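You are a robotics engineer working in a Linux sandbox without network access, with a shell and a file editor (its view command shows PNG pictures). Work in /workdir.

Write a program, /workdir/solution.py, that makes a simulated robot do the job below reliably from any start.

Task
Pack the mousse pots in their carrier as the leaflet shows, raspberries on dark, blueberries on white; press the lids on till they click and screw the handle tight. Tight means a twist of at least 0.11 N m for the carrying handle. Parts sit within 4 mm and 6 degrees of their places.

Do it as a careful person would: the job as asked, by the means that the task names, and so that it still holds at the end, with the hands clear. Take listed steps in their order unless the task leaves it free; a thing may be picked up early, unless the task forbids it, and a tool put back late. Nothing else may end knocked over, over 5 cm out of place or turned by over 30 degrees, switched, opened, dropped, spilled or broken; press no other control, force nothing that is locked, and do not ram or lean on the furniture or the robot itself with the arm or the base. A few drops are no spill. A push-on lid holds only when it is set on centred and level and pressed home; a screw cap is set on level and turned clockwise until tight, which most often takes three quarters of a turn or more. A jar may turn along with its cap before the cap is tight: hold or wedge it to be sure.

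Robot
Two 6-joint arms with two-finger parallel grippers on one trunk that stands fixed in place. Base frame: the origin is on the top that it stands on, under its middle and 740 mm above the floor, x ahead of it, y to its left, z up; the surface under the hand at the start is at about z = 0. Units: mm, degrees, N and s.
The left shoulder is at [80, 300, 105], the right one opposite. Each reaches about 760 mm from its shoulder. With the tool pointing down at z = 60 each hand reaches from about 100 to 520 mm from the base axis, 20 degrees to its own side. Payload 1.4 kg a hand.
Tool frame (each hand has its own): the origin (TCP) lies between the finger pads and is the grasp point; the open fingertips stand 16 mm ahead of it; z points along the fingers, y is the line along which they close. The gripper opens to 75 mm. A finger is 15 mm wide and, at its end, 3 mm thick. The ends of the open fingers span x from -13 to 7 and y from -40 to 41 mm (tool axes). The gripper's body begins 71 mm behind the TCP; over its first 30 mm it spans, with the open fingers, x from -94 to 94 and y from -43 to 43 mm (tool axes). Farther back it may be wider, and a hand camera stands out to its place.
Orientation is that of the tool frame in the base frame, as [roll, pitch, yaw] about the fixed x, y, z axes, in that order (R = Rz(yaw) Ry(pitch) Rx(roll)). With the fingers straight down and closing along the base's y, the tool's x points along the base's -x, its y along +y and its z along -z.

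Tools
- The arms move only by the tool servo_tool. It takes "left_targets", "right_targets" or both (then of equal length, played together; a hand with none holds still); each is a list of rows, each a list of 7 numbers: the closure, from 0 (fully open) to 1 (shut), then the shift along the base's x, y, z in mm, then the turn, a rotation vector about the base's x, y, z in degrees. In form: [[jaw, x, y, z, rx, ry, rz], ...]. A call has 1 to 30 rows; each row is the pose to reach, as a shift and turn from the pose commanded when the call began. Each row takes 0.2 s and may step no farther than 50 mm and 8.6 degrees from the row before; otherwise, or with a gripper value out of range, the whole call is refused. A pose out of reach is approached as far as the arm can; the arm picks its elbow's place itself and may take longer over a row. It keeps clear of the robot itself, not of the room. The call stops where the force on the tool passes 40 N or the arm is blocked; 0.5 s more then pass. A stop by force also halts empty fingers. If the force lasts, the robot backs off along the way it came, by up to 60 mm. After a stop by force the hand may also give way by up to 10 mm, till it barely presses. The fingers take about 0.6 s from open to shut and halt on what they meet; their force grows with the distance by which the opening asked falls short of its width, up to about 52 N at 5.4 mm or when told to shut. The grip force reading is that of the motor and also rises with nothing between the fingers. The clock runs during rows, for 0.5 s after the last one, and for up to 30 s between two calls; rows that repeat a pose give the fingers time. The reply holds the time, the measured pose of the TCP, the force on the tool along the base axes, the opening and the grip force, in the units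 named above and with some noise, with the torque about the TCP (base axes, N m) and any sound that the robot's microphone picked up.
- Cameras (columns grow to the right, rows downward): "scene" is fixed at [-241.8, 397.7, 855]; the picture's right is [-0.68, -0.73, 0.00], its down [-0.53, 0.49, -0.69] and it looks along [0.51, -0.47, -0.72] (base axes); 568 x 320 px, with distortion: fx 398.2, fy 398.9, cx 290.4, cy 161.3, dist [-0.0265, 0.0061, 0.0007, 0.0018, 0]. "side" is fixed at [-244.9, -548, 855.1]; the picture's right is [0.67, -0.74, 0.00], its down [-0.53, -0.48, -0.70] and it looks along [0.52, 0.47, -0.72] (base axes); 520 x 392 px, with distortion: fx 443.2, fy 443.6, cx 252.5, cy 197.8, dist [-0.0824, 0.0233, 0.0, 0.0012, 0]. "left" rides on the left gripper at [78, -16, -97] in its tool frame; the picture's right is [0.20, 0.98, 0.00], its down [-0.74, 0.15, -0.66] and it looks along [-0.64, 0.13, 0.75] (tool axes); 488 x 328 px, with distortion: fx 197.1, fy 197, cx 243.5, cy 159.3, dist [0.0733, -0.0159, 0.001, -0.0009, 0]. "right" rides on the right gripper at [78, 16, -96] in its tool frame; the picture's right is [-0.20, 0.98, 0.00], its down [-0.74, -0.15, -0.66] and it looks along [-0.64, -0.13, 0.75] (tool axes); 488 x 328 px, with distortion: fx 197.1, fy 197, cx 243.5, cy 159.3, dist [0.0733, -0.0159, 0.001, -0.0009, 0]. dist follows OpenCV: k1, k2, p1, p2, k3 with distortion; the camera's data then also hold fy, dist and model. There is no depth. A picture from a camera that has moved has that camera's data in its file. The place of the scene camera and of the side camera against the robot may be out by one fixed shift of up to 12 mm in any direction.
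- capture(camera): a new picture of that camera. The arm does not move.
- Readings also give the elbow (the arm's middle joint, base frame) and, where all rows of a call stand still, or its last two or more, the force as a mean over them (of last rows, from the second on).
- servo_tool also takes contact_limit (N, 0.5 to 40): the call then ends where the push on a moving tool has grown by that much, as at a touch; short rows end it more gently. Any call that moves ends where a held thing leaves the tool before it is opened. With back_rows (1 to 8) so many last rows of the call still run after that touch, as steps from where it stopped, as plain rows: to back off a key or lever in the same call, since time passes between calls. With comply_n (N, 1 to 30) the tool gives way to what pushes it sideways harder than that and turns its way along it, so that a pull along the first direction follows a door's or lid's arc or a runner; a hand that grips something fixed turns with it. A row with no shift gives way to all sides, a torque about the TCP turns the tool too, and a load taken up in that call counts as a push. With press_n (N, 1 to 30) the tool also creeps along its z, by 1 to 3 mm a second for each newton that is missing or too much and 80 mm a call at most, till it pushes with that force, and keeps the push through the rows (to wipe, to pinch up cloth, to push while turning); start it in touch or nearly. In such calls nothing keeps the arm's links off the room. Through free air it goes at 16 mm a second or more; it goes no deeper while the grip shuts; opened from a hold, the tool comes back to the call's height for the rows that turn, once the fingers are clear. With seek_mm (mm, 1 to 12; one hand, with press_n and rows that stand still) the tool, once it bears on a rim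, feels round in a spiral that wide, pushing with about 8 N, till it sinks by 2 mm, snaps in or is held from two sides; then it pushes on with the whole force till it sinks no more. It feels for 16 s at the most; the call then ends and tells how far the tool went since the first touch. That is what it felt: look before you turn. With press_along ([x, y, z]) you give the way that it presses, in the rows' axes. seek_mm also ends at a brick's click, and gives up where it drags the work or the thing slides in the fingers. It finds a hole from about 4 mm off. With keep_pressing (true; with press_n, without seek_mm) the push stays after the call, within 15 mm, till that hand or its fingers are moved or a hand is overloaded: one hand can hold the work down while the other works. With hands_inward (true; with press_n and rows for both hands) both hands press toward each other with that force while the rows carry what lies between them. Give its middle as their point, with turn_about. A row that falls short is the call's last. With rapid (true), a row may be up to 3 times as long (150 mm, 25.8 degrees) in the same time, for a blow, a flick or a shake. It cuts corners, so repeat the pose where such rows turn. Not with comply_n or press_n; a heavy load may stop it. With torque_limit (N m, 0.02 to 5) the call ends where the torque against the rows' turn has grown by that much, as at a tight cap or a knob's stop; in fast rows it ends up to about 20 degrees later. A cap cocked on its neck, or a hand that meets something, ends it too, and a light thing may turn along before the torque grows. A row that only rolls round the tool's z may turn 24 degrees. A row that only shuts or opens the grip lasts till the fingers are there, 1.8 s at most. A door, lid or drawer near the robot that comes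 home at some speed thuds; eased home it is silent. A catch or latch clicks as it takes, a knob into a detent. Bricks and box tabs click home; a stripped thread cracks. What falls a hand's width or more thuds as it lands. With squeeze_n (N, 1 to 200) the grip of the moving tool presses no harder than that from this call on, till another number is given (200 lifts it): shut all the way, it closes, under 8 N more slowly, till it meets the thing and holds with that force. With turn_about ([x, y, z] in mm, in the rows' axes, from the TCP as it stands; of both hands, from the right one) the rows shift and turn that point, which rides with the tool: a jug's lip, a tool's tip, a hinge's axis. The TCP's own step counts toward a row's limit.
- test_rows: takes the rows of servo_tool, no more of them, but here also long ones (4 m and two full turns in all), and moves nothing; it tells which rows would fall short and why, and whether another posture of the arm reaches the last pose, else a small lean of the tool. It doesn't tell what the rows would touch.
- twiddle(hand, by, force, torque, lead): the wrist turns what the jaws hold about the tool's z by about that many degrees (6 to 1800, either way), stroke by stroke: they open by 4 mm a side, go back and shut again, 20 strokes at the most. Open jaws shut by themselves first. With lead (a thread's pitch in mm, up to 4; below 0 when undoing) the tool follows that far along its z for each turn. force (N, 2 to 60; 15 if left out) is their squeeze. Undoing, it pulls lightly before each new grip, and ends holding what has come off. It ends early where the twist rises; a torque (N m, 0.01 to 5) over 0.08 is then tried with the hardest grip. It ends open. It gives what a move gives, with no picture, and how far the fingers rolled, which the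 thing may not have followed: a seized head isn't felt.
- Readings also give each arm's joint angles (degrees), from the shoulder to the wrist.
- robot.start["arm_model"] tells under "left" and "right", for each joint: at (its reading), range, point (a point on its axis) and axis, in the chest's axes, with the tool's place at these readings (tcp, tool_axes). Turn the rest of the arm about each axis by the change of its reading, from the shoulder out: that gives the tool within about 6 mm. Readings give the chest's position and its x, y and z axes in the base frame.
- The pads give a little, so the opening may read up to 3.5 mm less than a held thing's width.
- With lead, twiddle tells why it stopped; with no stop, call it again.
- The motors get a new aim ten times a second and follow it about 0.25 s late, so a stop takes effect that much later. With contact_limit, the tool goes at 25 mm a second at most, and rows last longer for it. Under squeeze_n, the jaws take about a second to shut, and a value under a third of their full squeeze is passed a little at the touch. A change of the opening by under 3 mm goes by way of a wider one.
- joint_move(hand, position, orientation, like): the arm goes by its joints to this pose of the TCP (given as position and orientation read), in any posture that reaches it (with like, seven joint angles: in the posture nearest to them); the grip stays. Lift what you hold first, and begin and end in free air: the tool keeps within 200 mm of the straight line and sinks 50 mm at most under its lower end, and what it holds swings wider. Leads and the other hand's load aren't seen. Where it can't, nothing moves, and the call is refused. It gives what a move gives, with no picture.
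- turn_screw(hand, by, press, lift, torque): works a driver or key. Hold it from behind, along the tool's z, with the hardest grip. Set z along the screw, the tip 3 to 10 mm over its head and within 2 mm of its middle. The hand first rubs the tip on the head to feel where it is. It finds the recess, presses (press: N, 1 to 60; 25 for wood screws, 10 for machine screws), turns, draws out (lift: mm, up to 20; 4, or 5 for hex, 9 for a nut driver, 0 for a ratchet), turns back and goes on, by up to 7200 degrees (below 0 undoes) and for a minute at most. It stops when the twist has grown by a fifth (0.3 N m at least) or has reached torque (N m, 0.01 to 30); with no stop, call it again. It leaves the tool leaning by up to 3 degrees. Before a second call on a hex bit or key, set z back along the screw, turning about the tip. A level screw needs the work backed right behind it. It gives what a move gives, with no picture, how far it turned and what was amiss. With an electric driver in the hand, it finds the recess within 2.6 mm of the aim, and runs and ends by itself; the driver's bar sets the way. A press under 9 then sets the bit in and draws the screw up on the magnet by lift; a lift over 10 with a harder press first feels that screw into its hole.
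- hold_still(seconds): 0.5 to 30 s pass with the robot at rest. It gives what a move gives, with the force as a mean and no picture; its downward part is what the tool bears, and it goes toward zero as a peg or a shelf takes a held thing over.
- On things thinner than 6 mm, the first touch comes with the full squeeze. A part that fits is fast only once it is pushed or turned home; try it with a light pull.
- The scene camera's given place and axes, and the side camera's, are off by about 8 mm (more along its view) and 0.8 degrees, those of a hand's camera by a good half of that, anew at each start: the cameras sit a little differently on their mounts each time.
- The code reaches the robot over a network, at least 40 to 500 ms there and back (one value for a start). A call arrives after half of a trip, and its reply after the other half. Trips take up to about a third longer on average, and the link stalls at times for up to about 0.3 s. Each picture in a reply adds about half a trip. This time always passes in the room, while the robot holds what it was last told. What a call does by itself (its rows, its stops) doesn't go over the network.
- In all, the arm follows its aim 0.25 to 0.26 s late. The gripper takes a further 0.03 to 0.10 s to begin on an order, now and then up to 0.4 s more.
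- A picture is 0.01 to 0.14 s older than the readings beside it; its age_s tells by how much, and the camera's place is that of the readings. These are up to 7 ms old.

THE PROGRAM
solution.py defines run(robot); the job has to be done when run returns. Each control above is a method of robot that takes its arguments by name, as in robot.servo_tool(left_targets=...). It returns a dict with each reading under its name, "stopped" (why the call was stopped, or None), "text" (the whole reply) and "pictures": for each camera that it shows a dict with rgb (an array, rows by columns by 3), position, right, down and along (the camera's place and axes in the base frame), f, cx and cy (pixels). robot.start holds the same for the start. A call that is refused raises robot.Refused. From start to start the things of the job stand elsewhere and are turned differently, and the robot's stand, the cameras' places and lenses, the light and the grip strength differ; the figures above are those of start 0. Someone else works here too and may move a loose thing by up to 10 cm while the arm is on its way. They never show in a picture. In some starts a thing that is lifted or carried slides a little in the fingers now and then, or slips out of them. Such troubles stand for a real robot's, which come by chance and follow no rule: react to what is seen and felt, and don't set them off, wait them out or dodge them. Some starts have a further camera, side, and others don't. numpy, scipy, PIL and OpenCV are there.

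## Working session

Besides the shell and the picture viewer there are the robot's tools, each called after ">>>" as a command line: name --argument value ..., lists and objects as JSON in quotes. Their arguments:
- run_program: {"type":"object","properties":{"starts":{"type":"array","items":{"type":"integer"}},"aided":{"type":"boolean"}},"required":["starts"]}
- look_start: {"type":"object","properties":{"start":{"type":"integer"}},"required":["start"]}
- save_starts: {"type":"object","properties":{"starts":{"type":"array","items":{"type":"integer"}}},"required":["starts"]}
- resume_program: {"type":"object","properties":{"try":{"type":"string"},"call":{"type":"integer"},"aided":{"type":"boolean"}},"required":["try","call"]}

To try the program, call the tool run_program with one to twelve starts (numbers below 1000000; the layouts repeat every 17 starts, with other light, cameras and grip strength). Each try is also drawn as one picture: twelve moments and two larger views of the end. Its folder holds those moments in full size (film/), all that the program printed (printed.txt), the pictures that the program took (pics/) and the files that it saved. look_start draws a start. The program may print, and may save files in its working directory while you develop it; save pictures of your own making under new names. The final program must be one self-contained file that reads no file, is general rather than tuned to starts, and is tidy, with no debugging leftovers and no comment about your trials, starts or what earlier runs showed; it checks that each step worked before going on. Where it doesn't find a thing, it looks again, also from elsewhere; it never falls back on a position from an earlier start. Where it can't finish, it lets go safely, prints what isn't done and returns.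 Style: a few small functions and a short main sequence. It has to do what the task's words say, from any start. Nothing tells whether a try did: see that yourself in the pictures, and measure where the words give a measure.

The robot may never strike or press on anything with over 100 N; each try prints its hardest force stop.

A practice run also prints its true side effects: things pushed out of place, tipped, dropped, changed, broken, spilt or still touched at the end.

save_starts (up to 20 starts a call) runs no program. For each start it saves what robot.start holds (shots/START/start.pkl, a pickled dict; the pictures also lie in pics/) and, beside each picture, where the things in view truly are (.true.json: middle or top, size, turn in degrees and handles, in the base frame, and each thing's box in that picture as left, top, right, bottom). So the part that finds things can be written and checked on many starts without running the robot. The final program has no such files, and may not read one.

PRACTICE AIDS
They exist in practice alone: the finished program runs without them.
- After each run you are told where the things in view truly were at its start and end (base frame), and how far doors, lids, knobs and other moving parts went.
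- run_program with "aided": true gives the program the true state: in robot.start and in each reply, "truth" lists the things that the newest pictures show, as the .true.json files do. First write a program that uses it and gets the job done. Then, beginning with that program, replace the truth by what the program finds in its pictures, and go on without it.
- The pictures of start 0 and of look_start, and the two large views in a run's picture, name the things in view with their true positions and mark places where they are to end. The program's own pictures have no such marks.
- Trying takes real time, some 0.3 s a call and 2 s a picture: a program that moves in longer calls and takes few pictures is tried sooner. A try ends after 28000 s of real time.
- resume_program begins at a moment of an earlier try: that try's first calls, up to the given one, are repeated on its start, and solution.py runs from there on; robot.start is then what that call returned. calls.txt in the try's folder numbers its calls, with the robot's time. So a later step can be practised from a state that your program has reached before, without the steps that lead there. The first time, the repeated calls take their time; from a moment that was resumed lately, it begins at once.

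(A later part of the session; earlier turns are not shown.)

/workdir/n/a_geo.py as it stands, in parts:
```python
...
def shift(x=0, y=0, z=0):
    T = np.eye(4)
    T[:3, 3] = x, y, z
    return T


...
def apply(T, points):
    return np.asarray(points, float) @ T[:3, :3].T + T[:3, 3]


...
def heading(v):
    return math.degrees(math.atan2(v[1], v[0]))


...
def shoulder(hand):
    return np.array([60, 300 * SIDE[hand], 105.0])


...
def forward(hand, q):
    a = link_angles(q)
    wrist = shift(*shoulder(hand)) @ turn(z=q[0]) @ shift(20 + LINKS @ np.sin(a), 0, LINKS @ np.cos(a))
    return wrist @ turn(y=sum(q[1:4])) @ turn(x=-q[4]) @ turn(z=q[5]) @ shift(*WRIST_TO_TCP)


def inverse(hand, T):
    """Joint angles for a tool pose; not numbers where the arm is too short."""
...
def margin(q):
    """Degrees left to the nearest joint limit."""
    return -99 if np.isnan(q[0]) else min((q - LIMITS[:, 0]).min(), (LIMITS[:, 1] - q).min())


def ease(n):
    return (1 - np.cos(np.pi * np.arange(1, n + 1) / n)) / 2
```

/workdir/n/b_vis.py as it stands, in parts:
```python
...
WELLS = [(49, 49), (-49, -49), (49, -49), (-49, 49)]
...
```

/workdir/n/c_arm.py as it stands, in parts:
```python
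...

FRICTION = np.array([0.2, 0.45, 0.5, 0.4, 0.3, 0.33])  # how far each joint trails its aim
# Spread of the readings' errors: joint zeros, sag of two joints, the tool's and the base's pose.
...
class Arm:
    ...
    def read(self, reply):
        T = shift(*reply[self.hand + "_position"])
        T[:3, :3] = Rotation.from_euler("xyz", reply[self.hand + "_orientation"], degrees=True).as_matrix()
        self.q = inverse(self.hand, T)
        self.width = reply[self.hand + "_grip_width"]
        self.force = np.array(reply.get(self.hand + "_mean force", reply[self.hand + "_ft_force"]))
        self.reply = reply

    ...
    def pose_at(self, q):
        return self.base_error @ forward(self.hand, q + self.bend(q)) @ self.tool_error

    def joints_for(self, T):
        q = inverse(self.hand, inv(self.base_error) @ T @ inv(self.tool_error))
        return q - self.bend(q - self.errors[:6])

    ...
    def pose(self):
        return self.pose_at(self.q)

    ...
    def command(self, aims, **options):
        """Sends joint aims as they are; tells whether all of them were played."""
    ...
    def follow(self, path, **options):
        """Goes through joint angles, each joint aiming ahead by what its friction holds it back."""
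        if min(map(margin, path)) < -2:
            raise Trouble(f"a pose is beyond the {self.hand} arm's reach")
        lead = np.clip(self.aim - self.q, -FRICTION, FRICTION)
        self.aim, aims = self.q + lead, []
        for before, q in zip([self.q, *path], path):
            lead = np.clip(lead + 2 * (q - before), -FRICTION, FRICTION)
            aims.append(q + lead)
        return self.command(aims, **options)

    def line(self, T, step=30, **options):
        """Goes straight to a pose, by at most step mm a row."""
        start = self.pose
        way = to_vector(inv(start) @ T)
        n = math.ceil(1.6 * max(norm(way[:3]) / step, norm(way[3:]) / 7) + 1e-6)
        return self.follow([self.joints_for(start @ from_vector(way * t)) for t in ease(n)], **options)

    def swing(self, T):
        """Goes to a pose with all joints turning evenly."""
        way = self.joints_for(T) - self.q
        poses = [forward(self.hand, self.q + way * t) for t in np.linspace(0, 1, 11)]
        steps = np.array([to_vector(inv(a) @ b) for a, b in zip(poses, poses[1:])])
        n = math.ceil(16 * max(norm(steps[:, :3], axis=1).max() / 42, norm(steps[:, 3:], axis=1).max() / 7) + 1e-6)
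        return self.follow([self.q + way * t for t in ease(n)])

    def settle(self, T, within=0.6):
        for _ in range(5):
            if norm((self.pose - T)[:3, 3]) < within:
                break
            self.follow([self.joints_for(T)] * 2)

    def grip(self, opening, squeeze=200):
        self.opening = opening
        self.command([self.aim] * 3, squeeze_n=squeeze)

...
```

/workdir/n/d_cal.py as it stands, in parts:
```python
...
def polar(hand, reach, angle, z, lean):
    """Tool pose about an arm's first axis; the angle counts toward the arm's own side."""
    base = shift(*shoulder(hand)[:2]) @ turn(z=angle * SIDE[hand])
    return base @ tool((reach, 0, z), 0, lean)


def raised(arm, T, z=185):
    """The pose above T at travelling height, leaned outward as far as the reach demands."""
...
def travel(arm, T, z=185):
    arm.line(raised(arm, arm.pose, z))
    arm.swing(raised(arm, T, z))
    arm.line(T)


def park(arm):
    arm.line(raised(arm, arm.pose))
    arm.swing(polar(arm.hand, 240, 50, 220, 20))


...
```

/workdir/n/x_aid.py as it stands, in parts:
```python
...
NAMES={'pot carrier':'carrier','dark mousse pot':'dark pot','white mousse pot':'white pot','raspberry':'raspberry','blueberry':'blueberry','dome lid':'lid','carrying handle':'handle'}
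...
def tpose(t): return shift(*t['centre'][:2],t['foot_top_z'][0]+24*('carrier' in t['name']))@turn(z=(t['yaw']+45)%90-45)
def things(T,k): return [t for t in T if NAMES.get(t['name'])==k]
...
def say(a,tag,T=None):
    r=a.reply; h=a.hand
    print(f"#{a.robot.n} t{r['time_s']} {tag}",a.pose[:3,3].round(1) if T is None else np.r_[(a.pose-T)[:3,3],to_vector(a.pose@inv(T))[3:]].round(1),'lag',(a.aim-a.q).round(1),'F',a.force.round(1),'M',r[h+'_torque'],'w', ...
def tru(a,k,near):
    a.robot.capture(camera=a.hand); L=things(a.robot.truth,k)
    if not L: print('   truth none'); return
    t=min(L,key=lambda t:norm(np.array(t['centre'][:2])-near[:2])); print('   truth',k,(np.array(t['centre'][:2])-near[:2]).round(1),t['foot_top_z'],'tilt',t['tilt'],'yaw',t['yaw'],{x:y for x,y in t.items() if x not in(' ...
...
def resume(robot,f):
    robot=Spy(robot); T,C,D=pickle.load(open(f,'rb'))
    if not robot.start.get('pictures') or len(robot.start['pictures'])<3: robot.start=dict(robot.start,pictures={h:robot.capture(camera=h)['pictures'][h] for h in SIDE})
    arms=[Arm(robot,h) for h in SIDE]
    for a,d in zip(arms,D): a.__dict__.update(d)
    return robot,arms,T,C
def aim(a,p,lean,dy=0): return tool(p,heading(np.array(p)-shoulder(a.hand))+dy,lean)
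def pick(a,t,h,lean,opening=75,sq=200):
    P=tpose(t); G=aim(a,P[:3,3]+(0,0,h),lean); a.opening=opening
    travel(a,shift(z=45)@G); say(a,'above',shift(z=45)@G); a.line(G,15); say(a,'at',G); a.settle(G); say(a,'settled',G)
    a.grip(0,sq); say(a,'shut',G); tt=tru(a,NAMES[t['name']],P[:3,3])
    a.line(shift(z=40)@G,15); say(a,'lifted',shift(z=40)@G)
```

```bash
cd /workdir && python3 - <<'E'
import re
s=open('n/c_arm.py').read()
s=s.replace("FRICTION = np.array([0.2, 0.45, 0.5, 0.4, 0.3, 0.33])","FRICTION = np.array([0.17, 0.55, 0.4, 0.25, 0.28, 0.3])")
s=s.replace("lead = np.clip(self.aim - self.q, -FRICTION, FRICTION)","lead = np.clip(self.aim - self.q, -1.2 * FRICTION, 1.2 * FRICTION)")
s=s.replace("norm((self.pose - T)[:3, 3]) < within","norm((self.pose - T)[:3, 3] * (1, 1, 0.4)) < within").replace("within=0.6","within=0.8")
open('n/c_arm.py','w').write(s)
s=open('n/d_cal.py').read()
s=s.replace("arm.swing(polar(arm.hand, 240, 50, 220, 20))","arm.swing(arm.pose_at(np.array([0, -45, 70, 50, 0, 0.0])))")
s=s.replace("""    arm.line(raised(arm, arm.pose, z))
    arm.swing(raised(arm, T, z))
    arm.line(T)""","""    arm.swing(raised(arm, arm.pose, z))
    arm.swing(raised(arm, T, z))
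    arm.swing(T)""").replace("arm.line(raised(arm, arm.pose))","arm.swing(raised(arm, arm.pose))")
open('n/d_cal.py','w').write(s)
E
cat >> n/x_aid.py <<'E'
def autolean(a,*ps,l0=15):
    for l in range(l0,60,3):
        if all(margin(a.joints_for(aim(a,p,l)))>3 for p in ps): print('lean',l); return l
E
cat > n/e3.py <<'E'
def run(robot):
    robot,arms,T,C=resume(robot,'/workdir/runs/006_start12/state.pkl'); L,R=arms
    W=[apply(C,(*w,0)) for w in WELLS]
    for t,w,off in zip(things(T,'white pot'),W[2:],[(2,0),(0,3.5)]):
        l=autolean(L,tpose(t)[:3,3]+(0,0,91),w+(0,0,91))
        pick(L,t,46,l,sq=25)
        G=aim(L,w+(*off,46),l)
        travel(L,shift(z=6)@G); say(L,'over',shift(z=6)@G); L.settle(shift(z=6)@G); say(L,'settled',shift(z=6)@G); tru(L,NAMES[t['name']],w)
        L.line(shift(z=-26)@G,4,contact_limit=8); say(L,'down',G); tru(L,NAMES[t['name']],w)
        if (L.pose-G)[2,3]>-6:
            L.command([L.aim]*3,press_n=10,seek_mm=5,press_along=[0,0,-1]); say(L,'seek',G); tru(L,NAMES[t['name']],w)
        L.grip(68); say(L,'open',G); L.line(shift(z=45)@L.pose,15); tru(L,NAMES[t['name']],w)
    print('POTS',robot.n)
    for t,w in zip(things(T,'raspberry')+things(T,'blueberry'),W):
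        l=autolean(L,tpose(t)[:3,3]+(0,0,63),w+(0,0,100))
        pick(L,t,18,l,45,6)
        G=aim(L,w+(0,0,52-16+18),l)
        travel(L,shift(z=18)@G); L.settle(shift(z=18)@G); say(L,'settled',G); tru(L,NAMES[t['name']],w)
        L.line(shift(z=-8)@G,3,contact_limit=4); say(L,'down',G); tru(L,NAMES[t['name']],w)
        L.grip(31); say(L,'open',G); L.line(shift(z=45)@L.pose,15); tru(L,NAMES[t['name']],w)
    park(L); print('BERRIES',robot.n)
E
./mk e3; tail -3 runs/006_start12/calls.txt
```

```text
101 144.5 s capture
102 145.8 s servo_tool
103 148.4 s servo_tool
```

>>> resume_program --try "006_start12" --call 101 --aided true

```text
start 12: the program crashed; ended at 228 s after 67 calls; force stops 0; side effects: none; picture: runs/009_start12/film.png
truly, at the start (base frame, mm): pot carrier middle [333.0, -60.0, 33.0], turned -90.0 degrees; dark mousse pot middle [274.0, 294.0, 44.0], turned -45.0 degrees; raspberry middle [161.0, 110.0, 10.0], turned 22.0 degrees; white mousse pot middle [494.0, 14.0, 44.0], turned -54.0 degrees; blueberry middle [202.0, 328.0, 9.0], turned -114.0 degrees; white mousse pot middle [199.0, -16.0, 44.0], turned 159.0 degrees; blueberry middle [455.0, 287.0, 24.0], turned -21.0 degrees; dark mousse pot middle [379.0, 244.0, 44.0], turned 112.0 degrees; raspberry middle [180.0, 206.0, 10.0], turned 27.0 degrees; dome lid middle [316.0, -229.0, 31.0], turned 116.0 degrees; dome lid middle [455.0, -402.0, 31.0], turned 110.0 degrees; dome lid middle [234.0, -204.0, 31.0], turned 95.0 degrees; dome lid middle [250.0, -361.0, 31.0], turned -176.0 degrees; carrying handle middle [508.0, -334.0, 72.0], turned 178.0 degrees; maple board middle [353.0, -60.0, 8.0], turned -90.0 degrees; mousse pot leaflet middle [648.0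, -53.0, 133.0], turned -91.0 degrees
truly, at the end (base frame, mm): pot carrier middle [333.0, -60.0, 33.0], turned -90.0 degrees; dark mousse pot middle [383.0, -11.0, 52.0], turned -88.0 degrees; raspberry middle [384.0, -11.0, 83.0], turned 40.0 degrees; white mousse pot middle [382.0, -108.0, 52.0], turned -72.0 degrees; blueberry middle [202.0, 328.0, 9.0], turned -114.0 degrees; white mousse pot middle [285.0, -10.0, 52.0], turned 171.0 degrees; dark mousse pot middle [283.0, -108.0, 52.0], turned 60.0 degrees; raspberry middle [180.0, 206.0, 10.0], turned 27.0 degrees; dome lid middle [316.0, -229.0, 31.0], turned 116.0 degrees; dome lid middle [455.0, -402.0, 31.0], turned 110.0 degrees; dome lid middle [234.0, -204.0, 31.0], turned 95.0 degrees; dome lid middle [250.0, -361.0, 31.0], turned -176.0 degrees; carrying handle middle [508.0, -334.0, 72.0], turned 178.0 degrees; maple board middle [353.0, -60.0, 8.0], turned -90.0 degrees
40.0 {}
#58 t218.6 down [-0.3  0.8 -2.5 -0.   0.  -0. ] lag [0. 0. 0. 0. 0. 0.] F [0. 0. 1.] M [-0.05, -0.01, 0.04] w 20.7 g 6.9 stopped in row 14 (left hand): the force on the tool changed by as much as was asked; the commanded pose now lies on the row's line, as far along as the tool got
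   truth raspberry [2. 0.] [73.0, 94.0] tilt 0 yaw 40.0 {}
#60 t220.0 open [-1.   0.3 -2.5 -0.   0.2 -0.2] lag [ 0.1 -0.1  0.1 -0.2  0.1 -0. ] F [-0.2  0.   0.5] M [0.02, -0.02, 0.0] w 30.8 g 0.0 
   truth raspberry [2. 0.] [73.0, 94.0] tilt 0 yaw 40.0 {}
lean 18
#65 t227.1 above [ 3.6 -3.3 38.3 -0.3 -0.9 -0.3] lag [0. 0. 0. 0. 0. 0.] F [0.4 0.  0.3] M [0.0, 0.0, 0.0] w 44.7 g 0.1 left hand out of reach, approached as far as the arm can: row 4 (row 4: the arm would meet the robot's body; short by 24.0 mm and 0.0 degrees)
#66 t227.9 at [ 3.4 -3.1 83.  -0.3 -0.8 -0.3] lag [0. 0. 0. 0. 0. 0.] F [ 1.1 -0.5  0.3] M [0.0, 0.01, 0.01] w 44.7 g 0.1 left hand out of reach, approached as far as the arm can: row 1 (row 1: the arm would meet the robot's body; short by 4.0 mm and 0.0 degrees)
Traceback (most recent call last):
  File "solution.py", line 503, in run
    pick(L,t,18,l,45,6)
    ~~~~^^^^^^^^^^^^^^^
  File "solution.py", line 482, in pick
    travel(a,shift(z=45)@G); say(a,'above',shift(z=45)@G); a.line(G,15); say(a,'at',G); a.settle(G); say(a,'settled',G)
                                                                                        ~~~~~~~~^^^
  File "solution.py", line 352, in settle
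    self.follow([self.joints_for(T)] * 2)
    ~~~~~~~~~~~^^^^^^^^^^^^^^^^^^^^^^^^^^
  File "solution.py", line 331, in follow
    return self.command(aims, **options)
           ~~~~~~~~~~~~^^^^^^^^^^^^^^^^^
  File "solution.py", line 315, in command
    self.read(self.robot.servo_tool(**{self.hand + "_targets": self.rows(part).tolist()}, **options))
              ~~~~~~~~~~~~~~~~~~~~~^^^^^^^^^^^^^^^^^^^^^^^^^^^^^^^^^^^^^^^^^^^^^^^^^^^^^^^^^^^^^^^^^
  File "solution.py", line 449, in f
    r=getattr(s.r,n)(**k); s.n+=1
Refused: row 1 steps farther than a row can; nothing moved
```

```bash
cd /workdir && head -36 runs/009_start12/printed.txt | cut -c1-330 | sed 's/the force on the tool changed by as much as was asked.*//' 
```

```text
lean 27
#5 t149.7 above [ 1.4 -0.2 -4.7  0.1  0.2 -0.1] lag [-0.2 -0.   0.4  0.1  0.4 -0.5] F [ 1.4 -0.1  1.3] M [-0.01, 0.05, 0.01] w 75.0 g 0.1 
#6 t151.3 at [-0.1  0.1 -6.4  0.3  0.7  0.2] lag [-0.2 -1.5  0.8 -0.5  0.3 -0.1] F [ 3.5 -1.9  0.7] M [0.03, -0.01, -0.02] w 75.0 g 0.0 
#7 t152.3 settled [-0.3  0.4 -1.5  0.1  0.1 -0.1] lag [-0.2 -0.6  0.2 -0.1  0.3  0.2] F [ 0.8 -0.4  0.1] M [0.03, 0.01, 0.01] w 75.0 g 0.0 
#8 t154.6 shut [-0.6  0.2 -0.5  0.  -0.3 -0.2] lag [-0.1  0.  -0.8  0.6  0.2  0.1] F [0.4 0.  0.1] M [0.0, -0.04, -0.02] w 52.0 g 21.4 
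   truth white pot [0. 1.] [15.0, 73.0] tilt 0 yaw -54.0 {}
#10 t156.3 lifted [-2.9  2.5 -2.4  0.4  0.4  0.1] lag [ 0.1  1.4 -2.3  0.8 -0.1 -0.2] F [-1.9  2.2 -1.3] M [-0.02, -0.01, -0.02] w 52.0 g 21.0 
#13 t161.0 over [-0.5 -0.2  5.7 -0.6 -0.5 -0.2] lag [-0.1  1.5 -0.2  0.2  0.3 -0.1] F [ 0.7  0.1 -1.4] M [0.0, 0.05, -0.01] w 51.9 g 21.3 
#15 t163.1 settled [-0.2  0.1 -0.7  0.1 -0.  -0.1] lag [-0.1  0.6 -0.7  0.4  0.2 -0.4] F [-1.   0.3 -1.9] M [0.03, 0.01, -0.02] w 51.9 g 21.3 
   truth white pot [2. 0.] [44.0, 102.0] tilt 0 yaw -72.0 {}
#17 t166.3 down [ -1.2   0.9 -15.5  -0.8  -0.3  -0. ] lag [-0.2  0.8  0.2 -0.7  0.5 -0.2] F [-0.1 -0.9  0.9] M [0.1, 0.03, -0.02] w 51.9 g 21.8 
   truth white pot [0. 1.] [23.0, 81.0] tilt 0 yaw -72.0 {}
#19 t167.7 open [  0.3  -1.7 -15.9  -1.3  -0.8   0. ] lag [-0.1  0.8 -0.1  0.3  0.3 -0.2] F [ 0.5 -1.1  0.4] M [0.0, -0.04, -0.03] w 68.0 g 0.0 
   truth white pot [0. 1.] [23.0, 81.0] tilt 0 yaw -72.0 {}
lean 15
#24 t174.3 above [-0.9 -0.5  0.3 -0.   0.  -0.2] lag [-0.  -0.6  0.5 -0.3  0.2 -0.4] F [ 0.7 -1.7  0.6] M [0.0, -0.02, -0.02] w 74.8 g 0.0 
#25 t175.8 at [-0.4  1.   0.3 -0.2 -0.1  0.1] lag [ 0.1  1.  -0.1  0.   0.3 -0.3] F [0.2 0.9 0. ] M [0.03, -0.03, -0.01] w 74.8 g 0.1 
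#27 t177.7 settled [-0.4  0.2 -0.2  0.2  0.1  0.1] lag [ 0.1  0.4 -0.3  0.1  0.3  0.1] F [-0.4  1.3 -0.4] M [0.01, -0.03, -0.01] w 74.8 g 0.0 
#28 t180.1 shut [-0.4 -0.1 -0.2  0.1  0.1 -0. ] lag [ 0.1  0.5 -0.3  0.2  0.3  0. ] F [-0.2  0.3  0.6] M [-0.01, 0.02, -0.01] w 51.6 g 21.7 
   truth white pot [0. 0.] [15.0, 73.0] tilt 0 yaw 159.0 {}
#30 t181.7 lifted [-0.5  1.8 -3.4  0.7  0.3  0.1] lag [ 0.2 -0.9 -0.7  0.1  0.2  0.2] F [-0.6 -0.6 -1.7] M [-0.01, 0.01, -0.02] w 51.6 g 21.9 
#33 t185.8 over [-0.2 -1.2 -0.7  0.1  0.2  0.1] lag [ 0.1 -1.   0.8 -0.5  0.   0.2] F [ 0.  -1.5 -0.8] M [0.05, 0.0, -0.01] w 51.6 g 21.5 
#34 t186.8 settled [-0.5 -0.  -0.8  0.2  0.1 -0.1] lag [ 0.2 -0.7  0.4 -0.3  0.2  0.2] F [ 1.3 -0.1 -1.4] M [0.03, 0.03, 0.02] w 51.6 g 22.3 
   truth white pot [0. 2.] [44.0, 103.0] tilt 0 yaw 171.0 {}
#36 t190.0 down [ -0.1  -1.6 -16.8  -0.7  -0.5  -0.1] lag [ 0.3  1.4  1.2 -1.   0.3  0. ] F [-0.2 -1.2  3.5] M [0.08, 0.03, 0.0] w 51.6 g 21.9 
   truth white pot [1. 1.] [23.0, 81.0] tilt 0 yaw 171.0 {}
#38 t191.4 open [ -0.7  -0.3 -21.8  -0.7  -0.2  -0.1] lag [ 0.2  1.4  0.1 -0.1  0.5 -0.1] F [-0.  -0.1  1. ] M [0.01, 0.04, -0.02] w 67.6 g 0.1 
   truth white pot [1. 1.] [23.0, 81.0] tilt 0 yaw 171.0 {}
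POTS 40
lean 15
#43 t198.0 above [-0.3  0.1  1.2 -0.1 -0.3 -0.2] lag [ 0.  -0.2  0.4 -0.4  0.1 -0.4] F [-0.1 -0.4  0. ] M [-0.01, 0.0, -0.02] w 44.5 g 0.0 
#44 t199.5 at [-0.9  0.7 -1.   0.1 -0.1  0. ] lag [ 0.3  0.7  0.  -0.  -0.3 -0.1] F [1.3 0.5 3.7] M [-0.01, 0.11, -0.03] w 44.5 g 0.1 
#46 t201.4 settled [ 0.   0.4 -0.   0.   0.2 -0.1] lag [-0.   0.4 -0.4  0.1 -0.   0. ] F [-0.3  0.4  0.4] M [0.04, -0.04, 0.03] w 44.5 g 0.0 
#47 t204.4 shut [ 0.1  0.5 -0.6  0.2  0.3 -0.1] lag [-0.   0.2 -0.3  0.  -0.   0. ] F [-0.5  0.5 -0.2] M [0.01, -0.01, 0.0] w 20.7 g 7.6 
   truth raspberry [1. 0.] [0.0, 21.0] tilt 0 yaw 22.0 {}
#49 t206.0 lifted [ 0.1 -0.3  1.7 -0.3  0.1 -0.2] lag [-0.3 -0.4 -0.2 -0.   0.6 -0.6] F [ 0.2  0.2 -0.6] M [-0.01, 0.0, -0.01] w 20.7 g 7.5 
```

```bash
cd /workdir && tail -7 runs/009_start12/calls.txt; cat > n/e3.py <<'E'
def run(robot):
    robot,arms,T,C=resume(robot,'/workdir/runs/006_start12/state.pkl'); L,R=arms
    W=[apply(C,(*w,0)) for w in WELLS]; park(L); a=R
    for i,(t,w,off) in enumerate(zip(things(T,'lid'),W,[(0,0),(0,0),(0,3),(0,0)])):
        l=autolean(a,tpose(t)[:3,3]+(0,0,65),w+(0,0,110))
        pick(a,t,18,l,sq=35)
        G=aim(a,w+(*off,42+18),l)
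        travel(a,shift(z=25)@G); a.line(shift(z=6)@G,10); a.settle(shift(z=6)@G); say(a,'settled',G); tru(a,'lid',w)
        a.line(shift(z=-14)@G,3,contact_limit=5); say(a,'down',G); tru(a,'lid',w)
        if i in(0,2):
            for f in(10,20,30):
                a.command([a.aim]*10,press_n=f,press_along=[0,0,-1]); say(a,f'press{f}',G); tru(a,'lid',w)
        if i==1:
            for k in range(6):
                a.command([inverse(a.hand,shift(z=-4)@forward(a.hand,a.aim))]*2); say(a,'push',G)
            tru(a,'lid',w)
        a.command([a.q+(a.aim-a.q)*f for f in(.6,.3,0)]); say(a,'relax',G)
        a.grip(70); say(a,'open',G); a.line(shift(z=45)@G,15); tru(a,'lid',w)
        if i==3:
            a.grip(0); a.line(shift(z=10)@G,4,contact_limit=5); say(a,'top',G)
            for f in(10,20,30):
                a.command([a.aim]*10,press_n=f,press_along=[0,0,-1]); say(a,f'press{f}',G); tru(a,'lid',w)
            a.command([a.q+(a.aim-a.q)*f for f in(.6,.3,0)]); a.line(shift(z=45)@G,15)
E
sed -i "s/^def extra(r): return \(.*\)$/def extra(r): return (\1).replace('the force on the tool changed by as much as was asked','touch').replace(\"; the commanded pose now lies on the row's line, as far along as the tool got\",'')/" n/x_aid.py
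sed -i "s/say(a,'above',shift(z=45)@G); //; s/say(a,'at',G); //; s/a.settle(G); say(a,'settled',G)/a.settle(G)/; s/; say(a,'lifted',shift(z=40)@G)//" n/x_aid.py
./mk e3
```

```text
161 220.0 s servo_tool
162 221.6 s servo_tool
163 221.6 s capture
164 222.8 s servo_tool
165 225.7 s servo_tool
166 227.1 s servo_tool
167 227.9 s servo_tool
```

>>> resume_program --try "009_start12" --call 164 --aided true

```text
start 12: the program crashed; ended at 224 s after 3 calls; force stops 0; side effects: none; picture: runs/010_start12/film.png
truly, at the start (base frame, mm): pot carrier middle [333.0, -60.0, 33.0], turned -90.0 degrees; dark mousse pot middle [274.0, 294.0, 44.0], turned -45.0 degrees; raspberry middle [161.0, 110.0, 10.0], turned 22.0 degrees; white mousse pot middle [494.0, 14.0, 44.0], turned -54.0 degrees; blueberry middle [202.0, 328.0, 9.0], turned -114.0 degrees; white mousse pot middle [199.0, -16.0, 44.0], turned 159.0 degrees; blueberry middle [455.0, 287.0, 24.0], turned -21.0 degrees; dark mousse pot middle [379.0, 244.0, 44.0], turned 112.0 degrees; raspberry middle [180.0, 206.0, 10.0], turned 27.0 degrees; dome lid middle [316.0, -229.0, 31.0], turned 116.0 degrees; dome lid middle [455.0, -402.0, 31.0], turned 110.0 degrees; dome lid middle [234.0, -204.0, 31.0], turned 95.0 degrees; dome lid middle [250.0, -361.0, 31.0], turned -176.0 degrees; carrying handle middle [508.0, -334.0, 72.0], turned 178.0 degrees; maple board middle [353.0, -60.0, 8.0], turned -90.0 degrees; mousse pot leaflet middle [648.0, -53.0, 133.0], turned -91.0 degrees
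truly, at the end (base frame, mm): pot carrier middle [333.0, -60.0, 33.0], turned -90.0 degrees; dark mousse pot middle [383.0, -12.0, 52.0], turned -88.0 degrees; raspberry middle [383.0, -11.0, 83.0], turned 36.0 degrees; white mousse pot middle [382.0, -108.0, 52.0], turned -72.0 degrees; blueberry middle [202.0, 328.0, 9.0], turned -114.0 degrees; white mousse pot middle [285.0, -10.0, 52.0], turned 171.0 degrees; blueberry middle [455.0, 287.0, 24.0], turned -22.0 degrees; dark mousse pot middle [283.0, -108.0, 52.0], turned 60.0 degrees; dome lid middle [316.0, -229.0, 31.0], turned 116.0 degrees; dome lid middle [455.0, -402.0, 31.0], turned 110.0 degrees; dome lid middle [234.0, -204.0, 31.0], turned 95.0 degrees; dome lid middle [250.0, -361.0, 31.0], turned -176.0 degrees; carrying handle middle [508.0, -334.0, 72.0], turned 178.0 degrees; maple board middle [353.0, -60.0, 8.0], turned -90.0 degrees; mousse pot leaflet middle [648.0, -53.0, 133.0], turned -91.0 degrees
Traceback (most recent call last):
  File "solution.py", line 490, in run
    W=[apply(C,(*w,0)) for w in WELLS]; park(L); a=R
                                        ~~~~^^^
  File "solution.py", line 394, in park
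    arm.swing(arm.pose_at(np.array([0, -45, 70, 50, 0, 0.0])))
    ~~~~~~~~~^^^^^^^^^^^^^^^^^^^^^^^^^^^^^^^^^^^^^^^^^^^^^^^^^
  File "solution.py", line 346, in swing
    return self.follow([self.q + way * t for t in ease(n)])
           ~~~~~~~~~~~^^^^^^^^^^^^^^^^^^^^^^^^^^^^^^^^^^^^^
  File "solution.py", line 325, in follow
    raise Trouble(f"a pose is beyond the {self.hand} arm's reach")
<run_path>.Trouble: a pose is beyond the left arm's reach
```

```bash
cd /workdir && sed -i 's/\[0, -45, 70, 50, 0, 0.0\]/[0, -20, 50, 30, 0, 0.0]/' n/d_cal.py && ./mk e3
```

```text
(no output)
```

>>> resume_program --try "009_start12" --call 164 --aided true

```text
start 12: the program ran to its end; ended at 382 s after 117 calls; force stops 1, the hardest at 40 N; side effects: mp lid3 is still touched; picture: runs/011_start12/film.png
truly, at the start (base frame, mm): pot carrier middle [333.0, -60.0, 33.0], turned -90.0 degrees; dark mousse pot middle [274.0, 294.0, 44.0], turned -45.0 degrees; raspberry middle [161.0, 110.0, 10.0], turned 22.0 degrees; white mousse pot middle [494.0, 14.0, 44.0], turned -54.0 degrees; blueberry middle [202.0, 328.0, 9.0], turned -114.0 degrees; white mousse pot middle [199.0, -16.0, 44.0], turned 159.0 degrees; blueberry middle [455.0, 287.0, 24.0], turned -21.0 degrees; dark mousse pot middle [379.0, 244.0, 44.0], turned 112.0 degrees; raspberry middle [180.0, 206.0, 10.0], turned 27.0 degrees; dome lid middle [316.0, -229.0, 31.0], turned 116.0 degrees; dome lid middle [455.0, -402.0, 31.0], turned 110.0 degrees; dome lid middle [234.0, -204.0, 31.0], turned 95.0 degrees; dome lid middle [250.0, -361.0, 31.0], turned -176.0 degrees; carrying handle middle [508.0, -334.0, 72.0], turned 178.0 degrees; maple board middle [353.0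, -60.0, 8.0], turned -90.0 degrees; mousse pot leaflet middle [648.0, -53.0, 133.0], turned -91.0 degrees
truly, at the end (base frame, mm): pot carrier middle [309.0, -90.0, 33.0], turned -75.0 degrees; dark mousse pot middle [344.0, -29.0, 52.0], turned -72.0 degrees; raspberry middle [344.0, -28.0, 83.0], turned 51.0 degrees; white mousse pot middle [369.0, -123.0, 52.0], turned -57.0 degrees; blueberry middle [202.0, 328.0, 9.0], turned -114.0 degrees; white mousse pot middle [243.0, -69.0, 68.0], turned -154.0 degrees; blueberry middle [455.0, 287.0, 24.0], turned -21.0 degrees; dark mousse pot middle [274.0, -149.0, 52.0], turned 76.0 degrees; raspberry middle [180.0, 206.0, 10.0], turned 27.0 degrees; dome lid middle [344.0, -29.0, 89.0], turned 159.0 degrees; dome lid middle [274.0, -149.0, 89.0], turned -179.0 degrees; dome lid middle [369.0, -123.0, 89.0], turned 112.0 degrees; dome lid middle [246.0, -63.0, 105.0], turned -70.0 degrees; carrying handle middle [508.0, -334.0, 72.0], turned 179.0 degrees; maple board middle [353.0, -60.0, 8.0], turned -90.0 degrees; mousse pot leaflet middle [648.0, -53.0, 133.0], turned -91.0 degrees
03, 0.01, -0.04] w 53.1 g 35.5 
#86 t334.8 open [  8.7   3.8 -42.6   4.   -7.2  -0.2] lag [0. 0. 0. 0. 0. 0.] F [-6.6 -3.6 23.2] M [0.06, 0.06, 0.02] w 70.0 g 0.1 stops so far: 1, the hardest at 40 N | stopped in row 1 (right hand): the force on the tool passed its limit at 40 N (the readings are from after the stop); the commanded pose is now the measured one
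   truth lid [2. 2.] [73.0, 105.0] tilt 0 yaw 97.0 {}
lean 15
#93 t347.0 shut [-0.2 -1.6 -1.1 -0.4  0.4 -0.1] lag [ 0.2  0.1  0.5 -0.2  0.8  0.3] F [-0.4 -0.6  2.9] M [-0.07, 0.05, 0.0] w 52.5 g 32.4 stops so far: 1, the hardest at 40 N
   truth lid [ 0. -1.] [15.0, 47.0] tilt 0 yaw -176.0 {}
#100 t358.2 settled [ 0.2 -0.1  6.2 -0.  -0.  -0.2] lag [-0.1 -0.5  0.4 -0.3 -0.2 -0.3] F [1.4 0.7 0.7] M [0.0, 0.0, -0.01] w 52.5 g 32.6 stops so far: 1, the hardest at 40 N
   truth lid [0. 0.] [87.0, 119.0] tilt 0 yaw -106.0 {}
#102 t361.0 down [-0.1 -0.1 -7.9  0.1 -0.   0.2] lag [0. 0. 0. 0. 0. 0.] F [-0.6  0.1 -1.3] M [-0.02, 0.03, -0.02] w 52.5 g 32.9 heard: snap | stops so far: 1, the hardest at 40 N | stopped in row 11 (right hand): touch
   truth lid [ 0. -1.] [73.0, 106.0] tilt 0 yaw -106.0 {}
#104 t362.2 relax [ 0.6 -0.7 -7.6  0.1 -0.   0.1] lag [ 0.1  0.   0.1 -0.1 -0.   0. ] F [-0.4  0.1 -1.2] M [0.02, 0.03, -0.06] w 52.5 g 32.8 stops so far: 1, the hardest at 40 N
#105 t363.6 open [ 0.5 -0.4 -8.  -0.  -0.   0.4] lag [ 0.1 -0.1  0.2 -0.1  0.   0.2] F [-0.4 -0.3 -0.2] M [-0.01, -0.01, -0.01] w 69.5 g 0.1 stops so far: 1, the hardest at 40 N
   truth lid [ 0. -1.] [73.0, 105.0] tilt 0 yaw -105.0 {}
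#109 t370.0 top [ 1.3  0.3 24.   0.6 -0.7 -0. ] lag [0. 0. 0. 0. 0. 0.] F [-0.2  0.7  0.5] M [0.03, 0.01, 0.0] w 0.0 g 44.5 stops so far: 1, the hardest at 40 N | stopped in row 12 (right hand): touch
#110 t372.6 press10 [ 1.6  0.3 23.3  1.7 -1.6 -0. ] lag [ 0.   1.3 -2.   2.1 -0.   0. ] F [ 0.1 -0.1  7.7] M [-0.08, -0.01, 0.02] w 0.0 g 44.5 stops so far: 1, the hardest at 40 N
   truth lid [0. 0.] [73.0, 105.0] tilt 0 yaw -105.0 {}
#112 t375.2 press20 [ 1.4  1.2 22.3  3.5 -3.   0. ] lag [-0.1  3.4 -5.1  5.4  0.  -0.1] F [-1.6 -1.9 16. ] M [-0.09, 0.05, 0.0] w 0.0 g 45.0 stops so far: 1, the hardest at 40 N
   truth lid [0. 0.] [73.0, 105.0] tilt 0 yaw -105.0 {}
#114 t377.8 press30 [ 22.2  24.3 -29.1   6.6  -5.9   0.1] lag [ -0.1  -0.6 -12.5  21.1   0.3   0. ] F [-1.5 -2.  17.5] M [-0.06, 0.08, 0.03] w 0.0 g 44.9 stops so far: 1, the hardest at 40 N
   truth lid [-1.  8.] [30.0, 112.0] tilt 69 yaw -55.0 {}
```

```bash
cd /workdir && cat $(ls -d runs/* | tail -1)/printed.txt | cut -c1-300 | sed 's/ yaw .*//' | head -62
```

```text
lean 15
#9 t239.2 shut [-0.2 -0.1 -1.5 -0.1  0.3 -0.5] lag [-0.   0.2  0.4 -0.2  0.2 -0.2] F [ 0.2 -0.4  0.8] M [0.03, 0.04, -0.02] w 52.0 g 31.1 
   truth lid [0. 0.] [15.0, 47.0] tilt 0
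#18 t250.4 settled [-0.5 -0.3  6.7 -0.2 -0.1  0.1] lag [-0.  -0.4 -0.1  0.   0.3 -0. ] F [0.9 0.6 0.2] M [0.04, -0.01, 0.03] w 52.0 g 31.0 
   truth lid [1. 0.] [87.0, 119.0] tilt 0
#20 t253.4 down [-0.2 -1.  -7.3  0.1 -0.3  0.1] lag [-0.1 -0.   1.1 -1.1  0.4  0.3] F [0.8 1.4 3.5] M [0.01, 0.13, 0.01] w 52.0 g 31.8 heard: snap
   truth lid [1. 0.] [73.0, 106.0] tilt 1
#22 t256.0 press10 [-1.2 -1.1 -7.8  0.9 -1.3  0.1] lag [-0.2  1.5 -1.5  1.1  0.4  0.2] F [0.6 0.4 7.1] M [-0.1, 0.18, 0.0] w 52.0 g 31.2 
   truth lid [ 0. -1.] [73.0, 106.0] tilt 1
#24 t258.7 press20 [ 0.2 -0.5 -9.8  2.6 -2.8 -0. ] lag [-0.1  3.6 -5.5  5.3  0.2  0.2] F [-1.  -1.5 15.2] M [-0.06, 0.25, -0.01] w 52.0 g 31.2 
   truth lid [1. 0.] [73.0, 105.0] tilt 0
#26 t261.3 press30 [  0.4   0.3 -12.5   4.   -4.4   0. ] lag [-0.1  5.6 -9.3  9.3  0.2  0.1] F [-4.4 -3.9 23.8] M [-0.14, 0.15, -0.05] w 52.0 g 31.3 
   truth lid [1. 0.] [73.0, 105.0] tilt 0
#28 t262.5 relax [  0.2   0.3 -16.4   7.3  -8.2   0.1] lag [-0.   4.7 -8.8  9.2 -0.   0. ] F [-7.4 -5.9 25. ] M [-0.16, 0.16, -0.03] w 52.2 g 31.7 
#29 t263.9 open [  5.8   4.7 -43.2   6.6  -7.4  -0. ] lag [ 0.   1.3 -9.8 12.5 -0.  -0.1] F [-4.  -3.1 16.4] M [-0.1, 0.05, 0.0] w 70.2 g 0.1 
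   truth lid [1. 1.] [73.0, 105.0] tilt 0
lean 15
#39 t279.8 shut [ 0.9 -2.   0.4 -0.6 -0.3  0.1] lag [ 0.2  0.7 -0.5  0.3  0.4  0. ] F [-0.3 -0.2  0. ] M [-0.01, -0.01, 0.01] w 52.2 g 33.0 
   truth lid [ 1. -2.] [15.0, 50.0] tilt 2
#46 t290.2 settled [-0.3  0.2  5.9 -0.  -0.  -0.1] lag [-0.3  0.6  0.4 -0.1  0.1  0.1] F [-0.5  0.2  0. ] M [-0.01, 0.04, 0.01] w 52.2 g 33.5 
   truth lid [0. 0.] [88.0, 122.0] tilt 2
#48 t293.0 down [ 0.4  1.5 -9.1  0.3  0.1 -0.1] lag [0. 0. 0. 0. 0. 0.] F [-0.5 -0.4  0.8] M [-0.02, 0.0, -0.05] w 52.2 g 33.1 stopped in row 11 (right hand): touch
   truth lid [0. 1.] [73.0, 108.0] tilt 2
#50 t294.0 push [ 0.6  1.4 -9.2  0.3  0.1 -0.1] lag [ 0.   0.1  0.8 -0.9 -0.   0. ] F [0.4 0.5 3.2] M [0.03, 0.03, 0.0] w 52.2 g 33.1 
#51 t295.0 push [ 0.6  1.6 -9.6  0.3  0.2 -0.1] lag [ 0.1  0.2  1.5 -1.7 -0.1  0.1] F [ 0.1 -0.4  6.2] M [0.04, 0.09, 0.0] w 52.2 g 33.0 
#52 t295.9 push [ 0.5  2.  -9.7  0.6 -0.2 -0.1] lag [-0.   0.7  1.9 -2.1 -0.1 -0. ] F [-0.8 -0.6  8.9] M [0.1, 0.14, 0.0] w 52.2 g 32.5 
#53 t296.9 push [ 0.7  1.8 -9.9  0.8 -0.4 -0.1] lag [ 0.   1.1  2.3 -2.7 -0.1  0. ] F [-0.4 -1.6 11.2] M [0.08, 0.19, 0.04] w 52.2 g 33.2 
#54 t297.9 push [  0.4   2.2 -10.1   1.   -0.7  -0. ] lag [-0.1  1.6  2.6 -3.1 -0.1 -0. ] F [-1.1 -0.8 13.7] M [0.07, 0.18, 0.05] w 52.2 g 32.6 
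#55 t298.8 push [  0.8   1.6 -10.4   1.5  -1.2  -0.1] lag [ 0.1  2.5  2.5 -3.2 -0.1 -0. ] F [-1.1 -2.3 15.6] M [-0.06, 0.24, 0.07] w 52.2 g 33.1 
   truth lid [0. 1.] [73.0, 108.0] tilt 2
#57 t300.1 relax [ 0.8  1.  -9.3  1.6 -1.3 -0.1] lag [ 0.1  0.2  0.  -0.1 -0.1  0.1] F [-1.3 -0.3  2.6] M [0.0, 0.07, 0.0] w 52.2 g 33.6 
#58 t301.4 open [ 0.9  0.8 -9.3  1.5 -1.2 -0.1] lag [ 0.2  0.1  0.1 -0.3 -0.2  0.2] F [-0.3  0.3  0.8] M [0.02, 0.03, 0.01] w 70.2 g 0.1 
   truth lid [0. 1.] [74.0, 106.0] tilt 0
lean 15
#65 t310.9 shut [ 0.8  1.9 -1.5  0.6  0.1  0.2] lag [ 0.3  0.2  0.2  0.4 -0.4  0.5] F [-0.2 -0.2  1.5] M [-0.06, 0.01, -0.01] w 52.6 g 33.2 
   truth lid [0. 1.] [15.0, 48.0] tilt 0
#75 t322.4 settled [-0.8 -0.   6.3 -0.  -0.1  0.1] lag [ 0.1  0.8 -0.6  0.3  0.   0.3] F [ 0.2 -0.9 -0.2] M [0.0, -0.01, 0.0] w 52.6 g 33.2 
   truth lid [-1.  2.] [87.0, 121.0] tilt 1
#77 t324.8 down [ 0.3 -0.1 -2.7 -0.2 -0.4  0. ] lag [0. 0. 0. 0. 0. 0.] F [ 0.1 -0.1 -0.6] M [0.02, 0.0, 0.0] w 52.6 g 33.2 stopped in row 9 (right hand): touch
   truth lid [0. 2.] [78.0, 112.0] tilt 1
#79 t327.4 press10 [ 0.6  0.2 -8.9  0.2 -0.8  0.1] lag [ 0.   0.3 -1.9  2.1 -0.1  0. ] F [ 0.  -0.6  6.3] M [0.1, 0.23, 0.03] w 52.6 g 33.4 heard: snap
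   truth lid [0. 2.] [73.0, 106.0] tilt 1
#81 t330.0 press20 [  1.4   0.1 -10.4   1.1  -2.4  -0. ] lag [ 0.1  1.9 -4.5  5.  -0.1 -0. ] F [-1.2 -2.3 15.8] M [0.06, 0.3, -0.02] w 52.6 g 33.1 
   truth lid [1. 2.] [73.0, 105.0] tilt 1
#83 t332.7 press30 [  1.8   0.8 -15.3   1.9  -3.7  -0. ] lag [ 0.   3.  -7.3  8.2 -0.  -0.1] F [-4.7 -3.6 24.8] M [0.0, 0.26, 0.03] w 52.6 g 32.6 
   truth lid [2. 2.] [73.0, 105.0] tilt 0
#85 t333.9 relax [  2.4   0.  -19.    3.9  -7.4  -0.2] lag [ 0.1  3.5 -6.1  6.8  0.1 -0.1] F [-9.2 -6.4 31.8] M [-0.03, 0.01, -0.04] w 53.1 g 35.5 
#86 t334.8 open [  8.7   3.8 -42.6   4.   -7.2  -0.2] lag [0. 0. 0. 0. 0. 0.] F [-6.6 -3.6 23.2] M [0.06, 0.06, 0.02] w 70.0 g 0.1 stops so far: 1, the hardest at 40 N | stopped in row 1 (right hand): the force on the tool passed its limit at 40 N (the readings are from after the stop); the commande
   truth lid [2. 2.] [73.0, 105.0] tilt 0
lean 15
#93 t347.0 shut [-0.2 -1.6 -1.1 -0.4  0.4 -0.1] lag [ 0.2  0.1  0.5 -0.2  0.8  0.3] F [-0.4 -0.6  2.9] M [-0.07, 0.05, 0.0] w 52.5 g 32.4 stops so far: 1, the hardest at 40 N
   truth lid [ 0. -1.] [15.0, 47.0] tilt 0
#100 t358.2 settled [ 0.2 -0.1  6.2 -0.  -0.  -0.2] lag [-0.1 -0.5  0.4 -0.3 -0.2 -0.3] F [1.4 0.7 0.7] M [0.0, 0.0, -0.01] w 52.5 g 32.6 stops so far: 1, the hardest at 40 N
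   truth lid [0. 0.] [87.0, 119.0] tilt 0
#102 t361.0 down [-0.1 -0.1 -7.9  0.1 -0.   0.2] lag [0. 0. 0. 0. 0. 0.] F [-0.6  0.1 -1.3] M [-0.02, 0.03, -0.02] w 52.5 g 32.9 heard: snap | stops so far: 1, the hardest at 40 N | stopped in row 11 (right hand): touch
   truth lid [ 0. -1.] [73.0, 106.0] tilt 0
#104 t362.2 relax [ 0.6 -0.7 -7.6  0.1 -0.   0.1] lag [ 0.1  0.   0.1 -0.1 -0.   0. ] F [-0.4  0.1 -1.2] M [0.02, 0.03, -0.06] w 52.5 g 32.8 stops so far: 1, the hardest at 40 N
#105 t363.6 open [ 0.5 -0.4 -8.  -0.  -0.   0.4] lag [ 0.1 -0.1  0.2 -0.1  0.   0.2] F [-0.4 -0.3 -0.2] M [-0.01, -0.01, -0.01] w 69.5 g 0.1 stops so far: 1, the hardest at 40 N
   truth lid [ 0. -1.] [73.0, 105.0] tilt 0
#109 t370.0 top [ 1.3  0.3 24.   0.6 -0.7 -0. ] lag [0. 0. 0. 0. 0. 0.] F [-0.2  0.7  0.5] M [0.03, 0.01, 0.0] w 0.0 g 44.5 stops so far: 1, the hardest at 40 N | stopped in row 12 (right hand): touch
#110 t372.6 press10 [ 1.6  0.3 23.3  1.7 -1.6 -0. ] lag [ 0.   1.3 -2.   2.1 -0.   0. ] F [ 0.1 -0.1  7.7] M [-0.08, -0.01, 0.02] w 0.0 g 44.5 stops so far: 1, the hardest at 40 N
   truth lid [0. 0.] [73.0, 105.0] tilt 0
```

```bash
cd /workdir
cat > n/e3.py <<'E'
def run(robot):
    robot,arms,T,C=resume(robot,'/workdir/runs/006_start12/state.pkl'); L,R=arms
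    park(L); a=R; t=things(T,'handle')[0]; w=C[:3,3]
    l=autolean(a,tpose(t)[:3,3]+(0,0,150),w+(0,0,130))
    pick(a,t,105,l,sq=30)
    G=lambda z,y: aim(a,w+(0,0,105+z),l,y)
    ys=[y for y in range(-100,101,5) if margin(a.joints_for(G(20,y)))>5]; print(ys[0],ys[-1])
    travel(a,G(40,60),230); a.line(G(17,60),10); a.settle(G(17,60)); say(a,'settled',G(0,60)); tru(a,'handle',w)
    a.line(G(-10,60),3,contact_limit=4); say(a,'down',G(0,60)); tru(a,'handle',w)
    print('DOWN',robot.n)
    lim=.2
    for k in range(9):
        z=(a.pose-G(0,0))[2,3]
        for y0 in(60,0):
            ok=a.follow([a.joints_for(G(z-4,y0-60*s)) for s in ease(14)],torque_limit=lim); say(a,'turn',G(0,y0-60)); tru(a,'handle',w)
            if not ok: break
        if not ok: lim+=.15
        if lim>.7: break
        a.grip(60); y0=heading(-a.pose[:3,0])-heading(w-shoulder(a.hand))
        a.follow([a.joints_for(G(z,y0+(60-y0)*s)) for s in ease(26)]); a.settle(G(z,60)); a.grip(0,30); tru(a,'handle',w)
    a.grip(60)
E
./mk e3
```

```text
(no output)
```

>>> resume_program --try "009_start12" --call 164 --aided true

```text
start 12: the program ran to its end; ended at 412 s after 102 calls; force stops 0; side effects: none; picture: runs/012_start12/film.png
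truly, at the start (base frame, mm): pot carrier middle [333.0, -60.0, 33.0], turned -90.0 degrees; dark mousse pot middle [274.0, 294.0, 44.0], turned -45.0 degrees; raspberry middle [161.0, 110.0, 10.0], turned 22.0 degrees; white mousse pot middle [494.0, 14.0, 44.0], turned -54.0 degrees; blueberry middle [202.0, 328.0, 9.0], turned -114.0 degrees; white mousse pot middle [199.0, -16.0, 44.0], turned 159.0 degrees; blueberry middle [455.0, 287.0, 24.0], turned -21.0 degrees; dark mousse pot middle [379.0, 244.0, 44.0], turned 112.0 degrees; raspberry middle [180.0, 206.0, 10.0], turned 27.0 degrees; dome lid middle [316.0, -229.0, 31.0], turned 116.0 degrees; dome lid middle [455.0, -402.0, 31.0], turned 110.0 degrees; dome lid middle [234.0, -204.0, 31.0], turned 95.0 degrees; dome lid middle [250.0, -361.0, 31.0], turned -176.0 degrees; carrying handle middle [508.0, -334.0, 72.0], turned 178.0 degrees; maple board middle [353.0, -60.0, 8.0], turned -90.0 degrees; mousse pot leaflet middle [648.0, -53.0, 133.0], turned -91.0 degrees
truly, at the end (base frame, mm): pot carrier middle [333.0, -60.0, 33.0], turned -90.0 degrees; dark mousse pot middle [383.0, -12.0, 52.0], turned -88.0 degrees; raspberry middle [383.0, -11.0, 83.0], turned 36.0 degrees; white mousse pot middle [382.0, -109.0, 52.0], turned -72.0 degrees; blueberry middle [202.0, 328.0, 9.0], turned -114.0 degrees; white mousse pot middle [285.0, -10.0, 52.0], turned 171.0 degrees; blueberry middle [455.0, 287.0, 24.0], turned -22.0 degrees; dark mousse pot middle [283.0, -108.0, 52.0], turned 60.0 degrees; raspberry middle [180.0, 206.0, 10.0], turned 27.0 degrees; dome lid middle [316.0, -229.0, 31.0], turned 116.0 degrees; dome lid middle [455.0, -402.0, 31.0], turned 110.0 degrees; dome lid middle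 [234.0, -204.0, 31.0], turned 95.0 degrees; dome lid middle [250.0, -361.0, 31.0], turned -176.0 degrees; carrying handle middle [333.0, -60.0, 97.0], turned 39.0 degrees; maple board middle [353.0, -60.0, 8.0], turned -90.0 degrees; mousse pot leaflet middle [648.0, -53.0, 133.0], turned -91.0 degrees
rn [ 0.9 -0.8 -1.2  0.4 -0.5  0.1] lag [ 0.3  1.1 -0.4  0.5 -0.2  0.6] F [-1.2  0.5  1.8] M [-0.22, -0.03, 0.0] w 34.5 g 28.6 
   truth handle [0. 0.] [42.0, 156.0] tilt 0 yaw -82.0 {}
   truth handle [0. 0.] [42.0, 156.0] tilt 0 yaw -82.0 {}
#54 t323.1 turn [-0.1  0.2 -0.5  0.5 -0.6  0.3] lag [ 0.1  0.1  0.3 -0.1 -0.3  0.6] F [-0.4  0.2 -0.4] M [-0.01, 0.01, 0.06] w 34.6 g 28.5 
   truth handle [0. 0.] [41.0, 156.0] tilt 0 yaw -142.0 {}
#56 t326.6 turn [ 0.3 -0.7 -0.9 -0.1 -0.2 -0.1] lag [ 0.2  0.5  0.4 -0.5 -0.1  0.3] F [-1.1 -2.6 -0.7] M [0.38, -0.2, 0.04] w 34.6 g 28.4 
   truth handle [0. 0.] [41.0, 155.0] tilt 0 yaw 158.0 {}
   truth handle [0. 0.] [41.0, 155.0] tilt 0 yaw 158.0 {}
#64 t341.5 turn [ 0.2  0.2 -0.8  0.5 -0.6  0.1] lag [ 0.2  0.   0.4 -0.1 -0.3  0.4] F [0.  1.1 0.7] M [-0.14, -0.02, 0.03] w 34.6 g 28.2 
   truth handle [0. 0.] [41.0, 155.0] tilt 0 yaw 98.0 {}
#66 t344.9 turn [-0.3 -0.4 -1.3  0.1 -0.4  0.6] lag [ 0.1  1.  -0.3  0.2 -0.1  0.9] F [0.6 0.1 2. ] M [-0.43, 0.2, 0.07] w 34.6 g 27.8 
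   truth handle [0. 0.] [41.0, 155.0] tilt 0 yaw 39.0 {}
   truth handle [0. 0.] [41.0, 155.0] tilt 0 yaw 39.0 {}
#77 t362.5 turn [ 0.1  0.4 -0.   0.5 -0.7  0.2] lag [ 0.1  0.1  0.4 -0.  -0.2  0.5] F [ 0.  -0.4  1.6] M [-0.09, -0.01, 0.03] w 34.5 g 28.0 
   truth handle [0. 0.] [41.0, 155.0] tilt 0 yaw -21.0 {}
#79 t365.9 turn [ 0.6 -1.3 -0.5 -0.1 -0.6  0.5] lag [ 0.2  1.  -0.3  0.2  0.1  0.9] F [-1.1 -0.4  0.3] M [-0.06, 0.05, 0.04] w 34.5 g 28.2 
   truth handle [0. 0.] [40.0, 154.0] tilt 0 yaw -81.0 {}
   truth handle [0. 0.] [40.0, 154.0] tilt 0 yaw -81.0 {}
#86 t380.7 turn [ 0.4  0.3 -0.   0.5 -0.5  0.5] lag [ 0.2 -0.1  0.6 -0.2 -0.5  0.8] F [-0.4  0.9  0.7] M [-0.17, -0.13, 0.04] w 34.6 g 27.9 
   truth handle [0. 0.] [40.0, 154.0] tilt 0 yaw -141.0 {}
#88 t384.1 turn [ 0.3 -0.6 -0.4  0.2 -0.2  0.3] lag [ 0.3  0.8  0.  -0.1 -0.4  0.7] F [-1.1 -0.3  2.9] M [-0.07, -0.03, 0.05] w 34.6 g 28.1 
   truth handle [0. 0.] [40.0, 154.0] tilt 0 yaw 159.0 {}
   truth handle [0. 0.] [40.0, 154.0] tilt 0 yaw 159.0 {}
#94 t396.9 turn [ 0.4  0.3 -1.3  0.5 -0.7  0.2] lag [ 0.2  0.1  0.3  0.  -0.3  0.5] F [0.9 0.6 2.1] M [-0.05, -0.01, 0.03] w 34.6 g 28.3 
   truth handle [0. 0.] [40.0, 154.0] tilt 0 yaw 99.0 {}
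#96 t400.8 turn [ 0.1 -0.8 -1.8  0.1 -0.5  0.1] lag [ 0.1  1.  -0.3  0.2  0.   0.4] F [0.3 0.7 2.1] M [-0.39, 0.15, 0.02] w 34.6 g 28.2 
   truth handle [0. 0.] [40.0, 154.0] tilt 0 yaw 39.0 {}
   truth handle [0. 0.] [40.0, 154.0] tilt 0 yaw 39.0 {}
```

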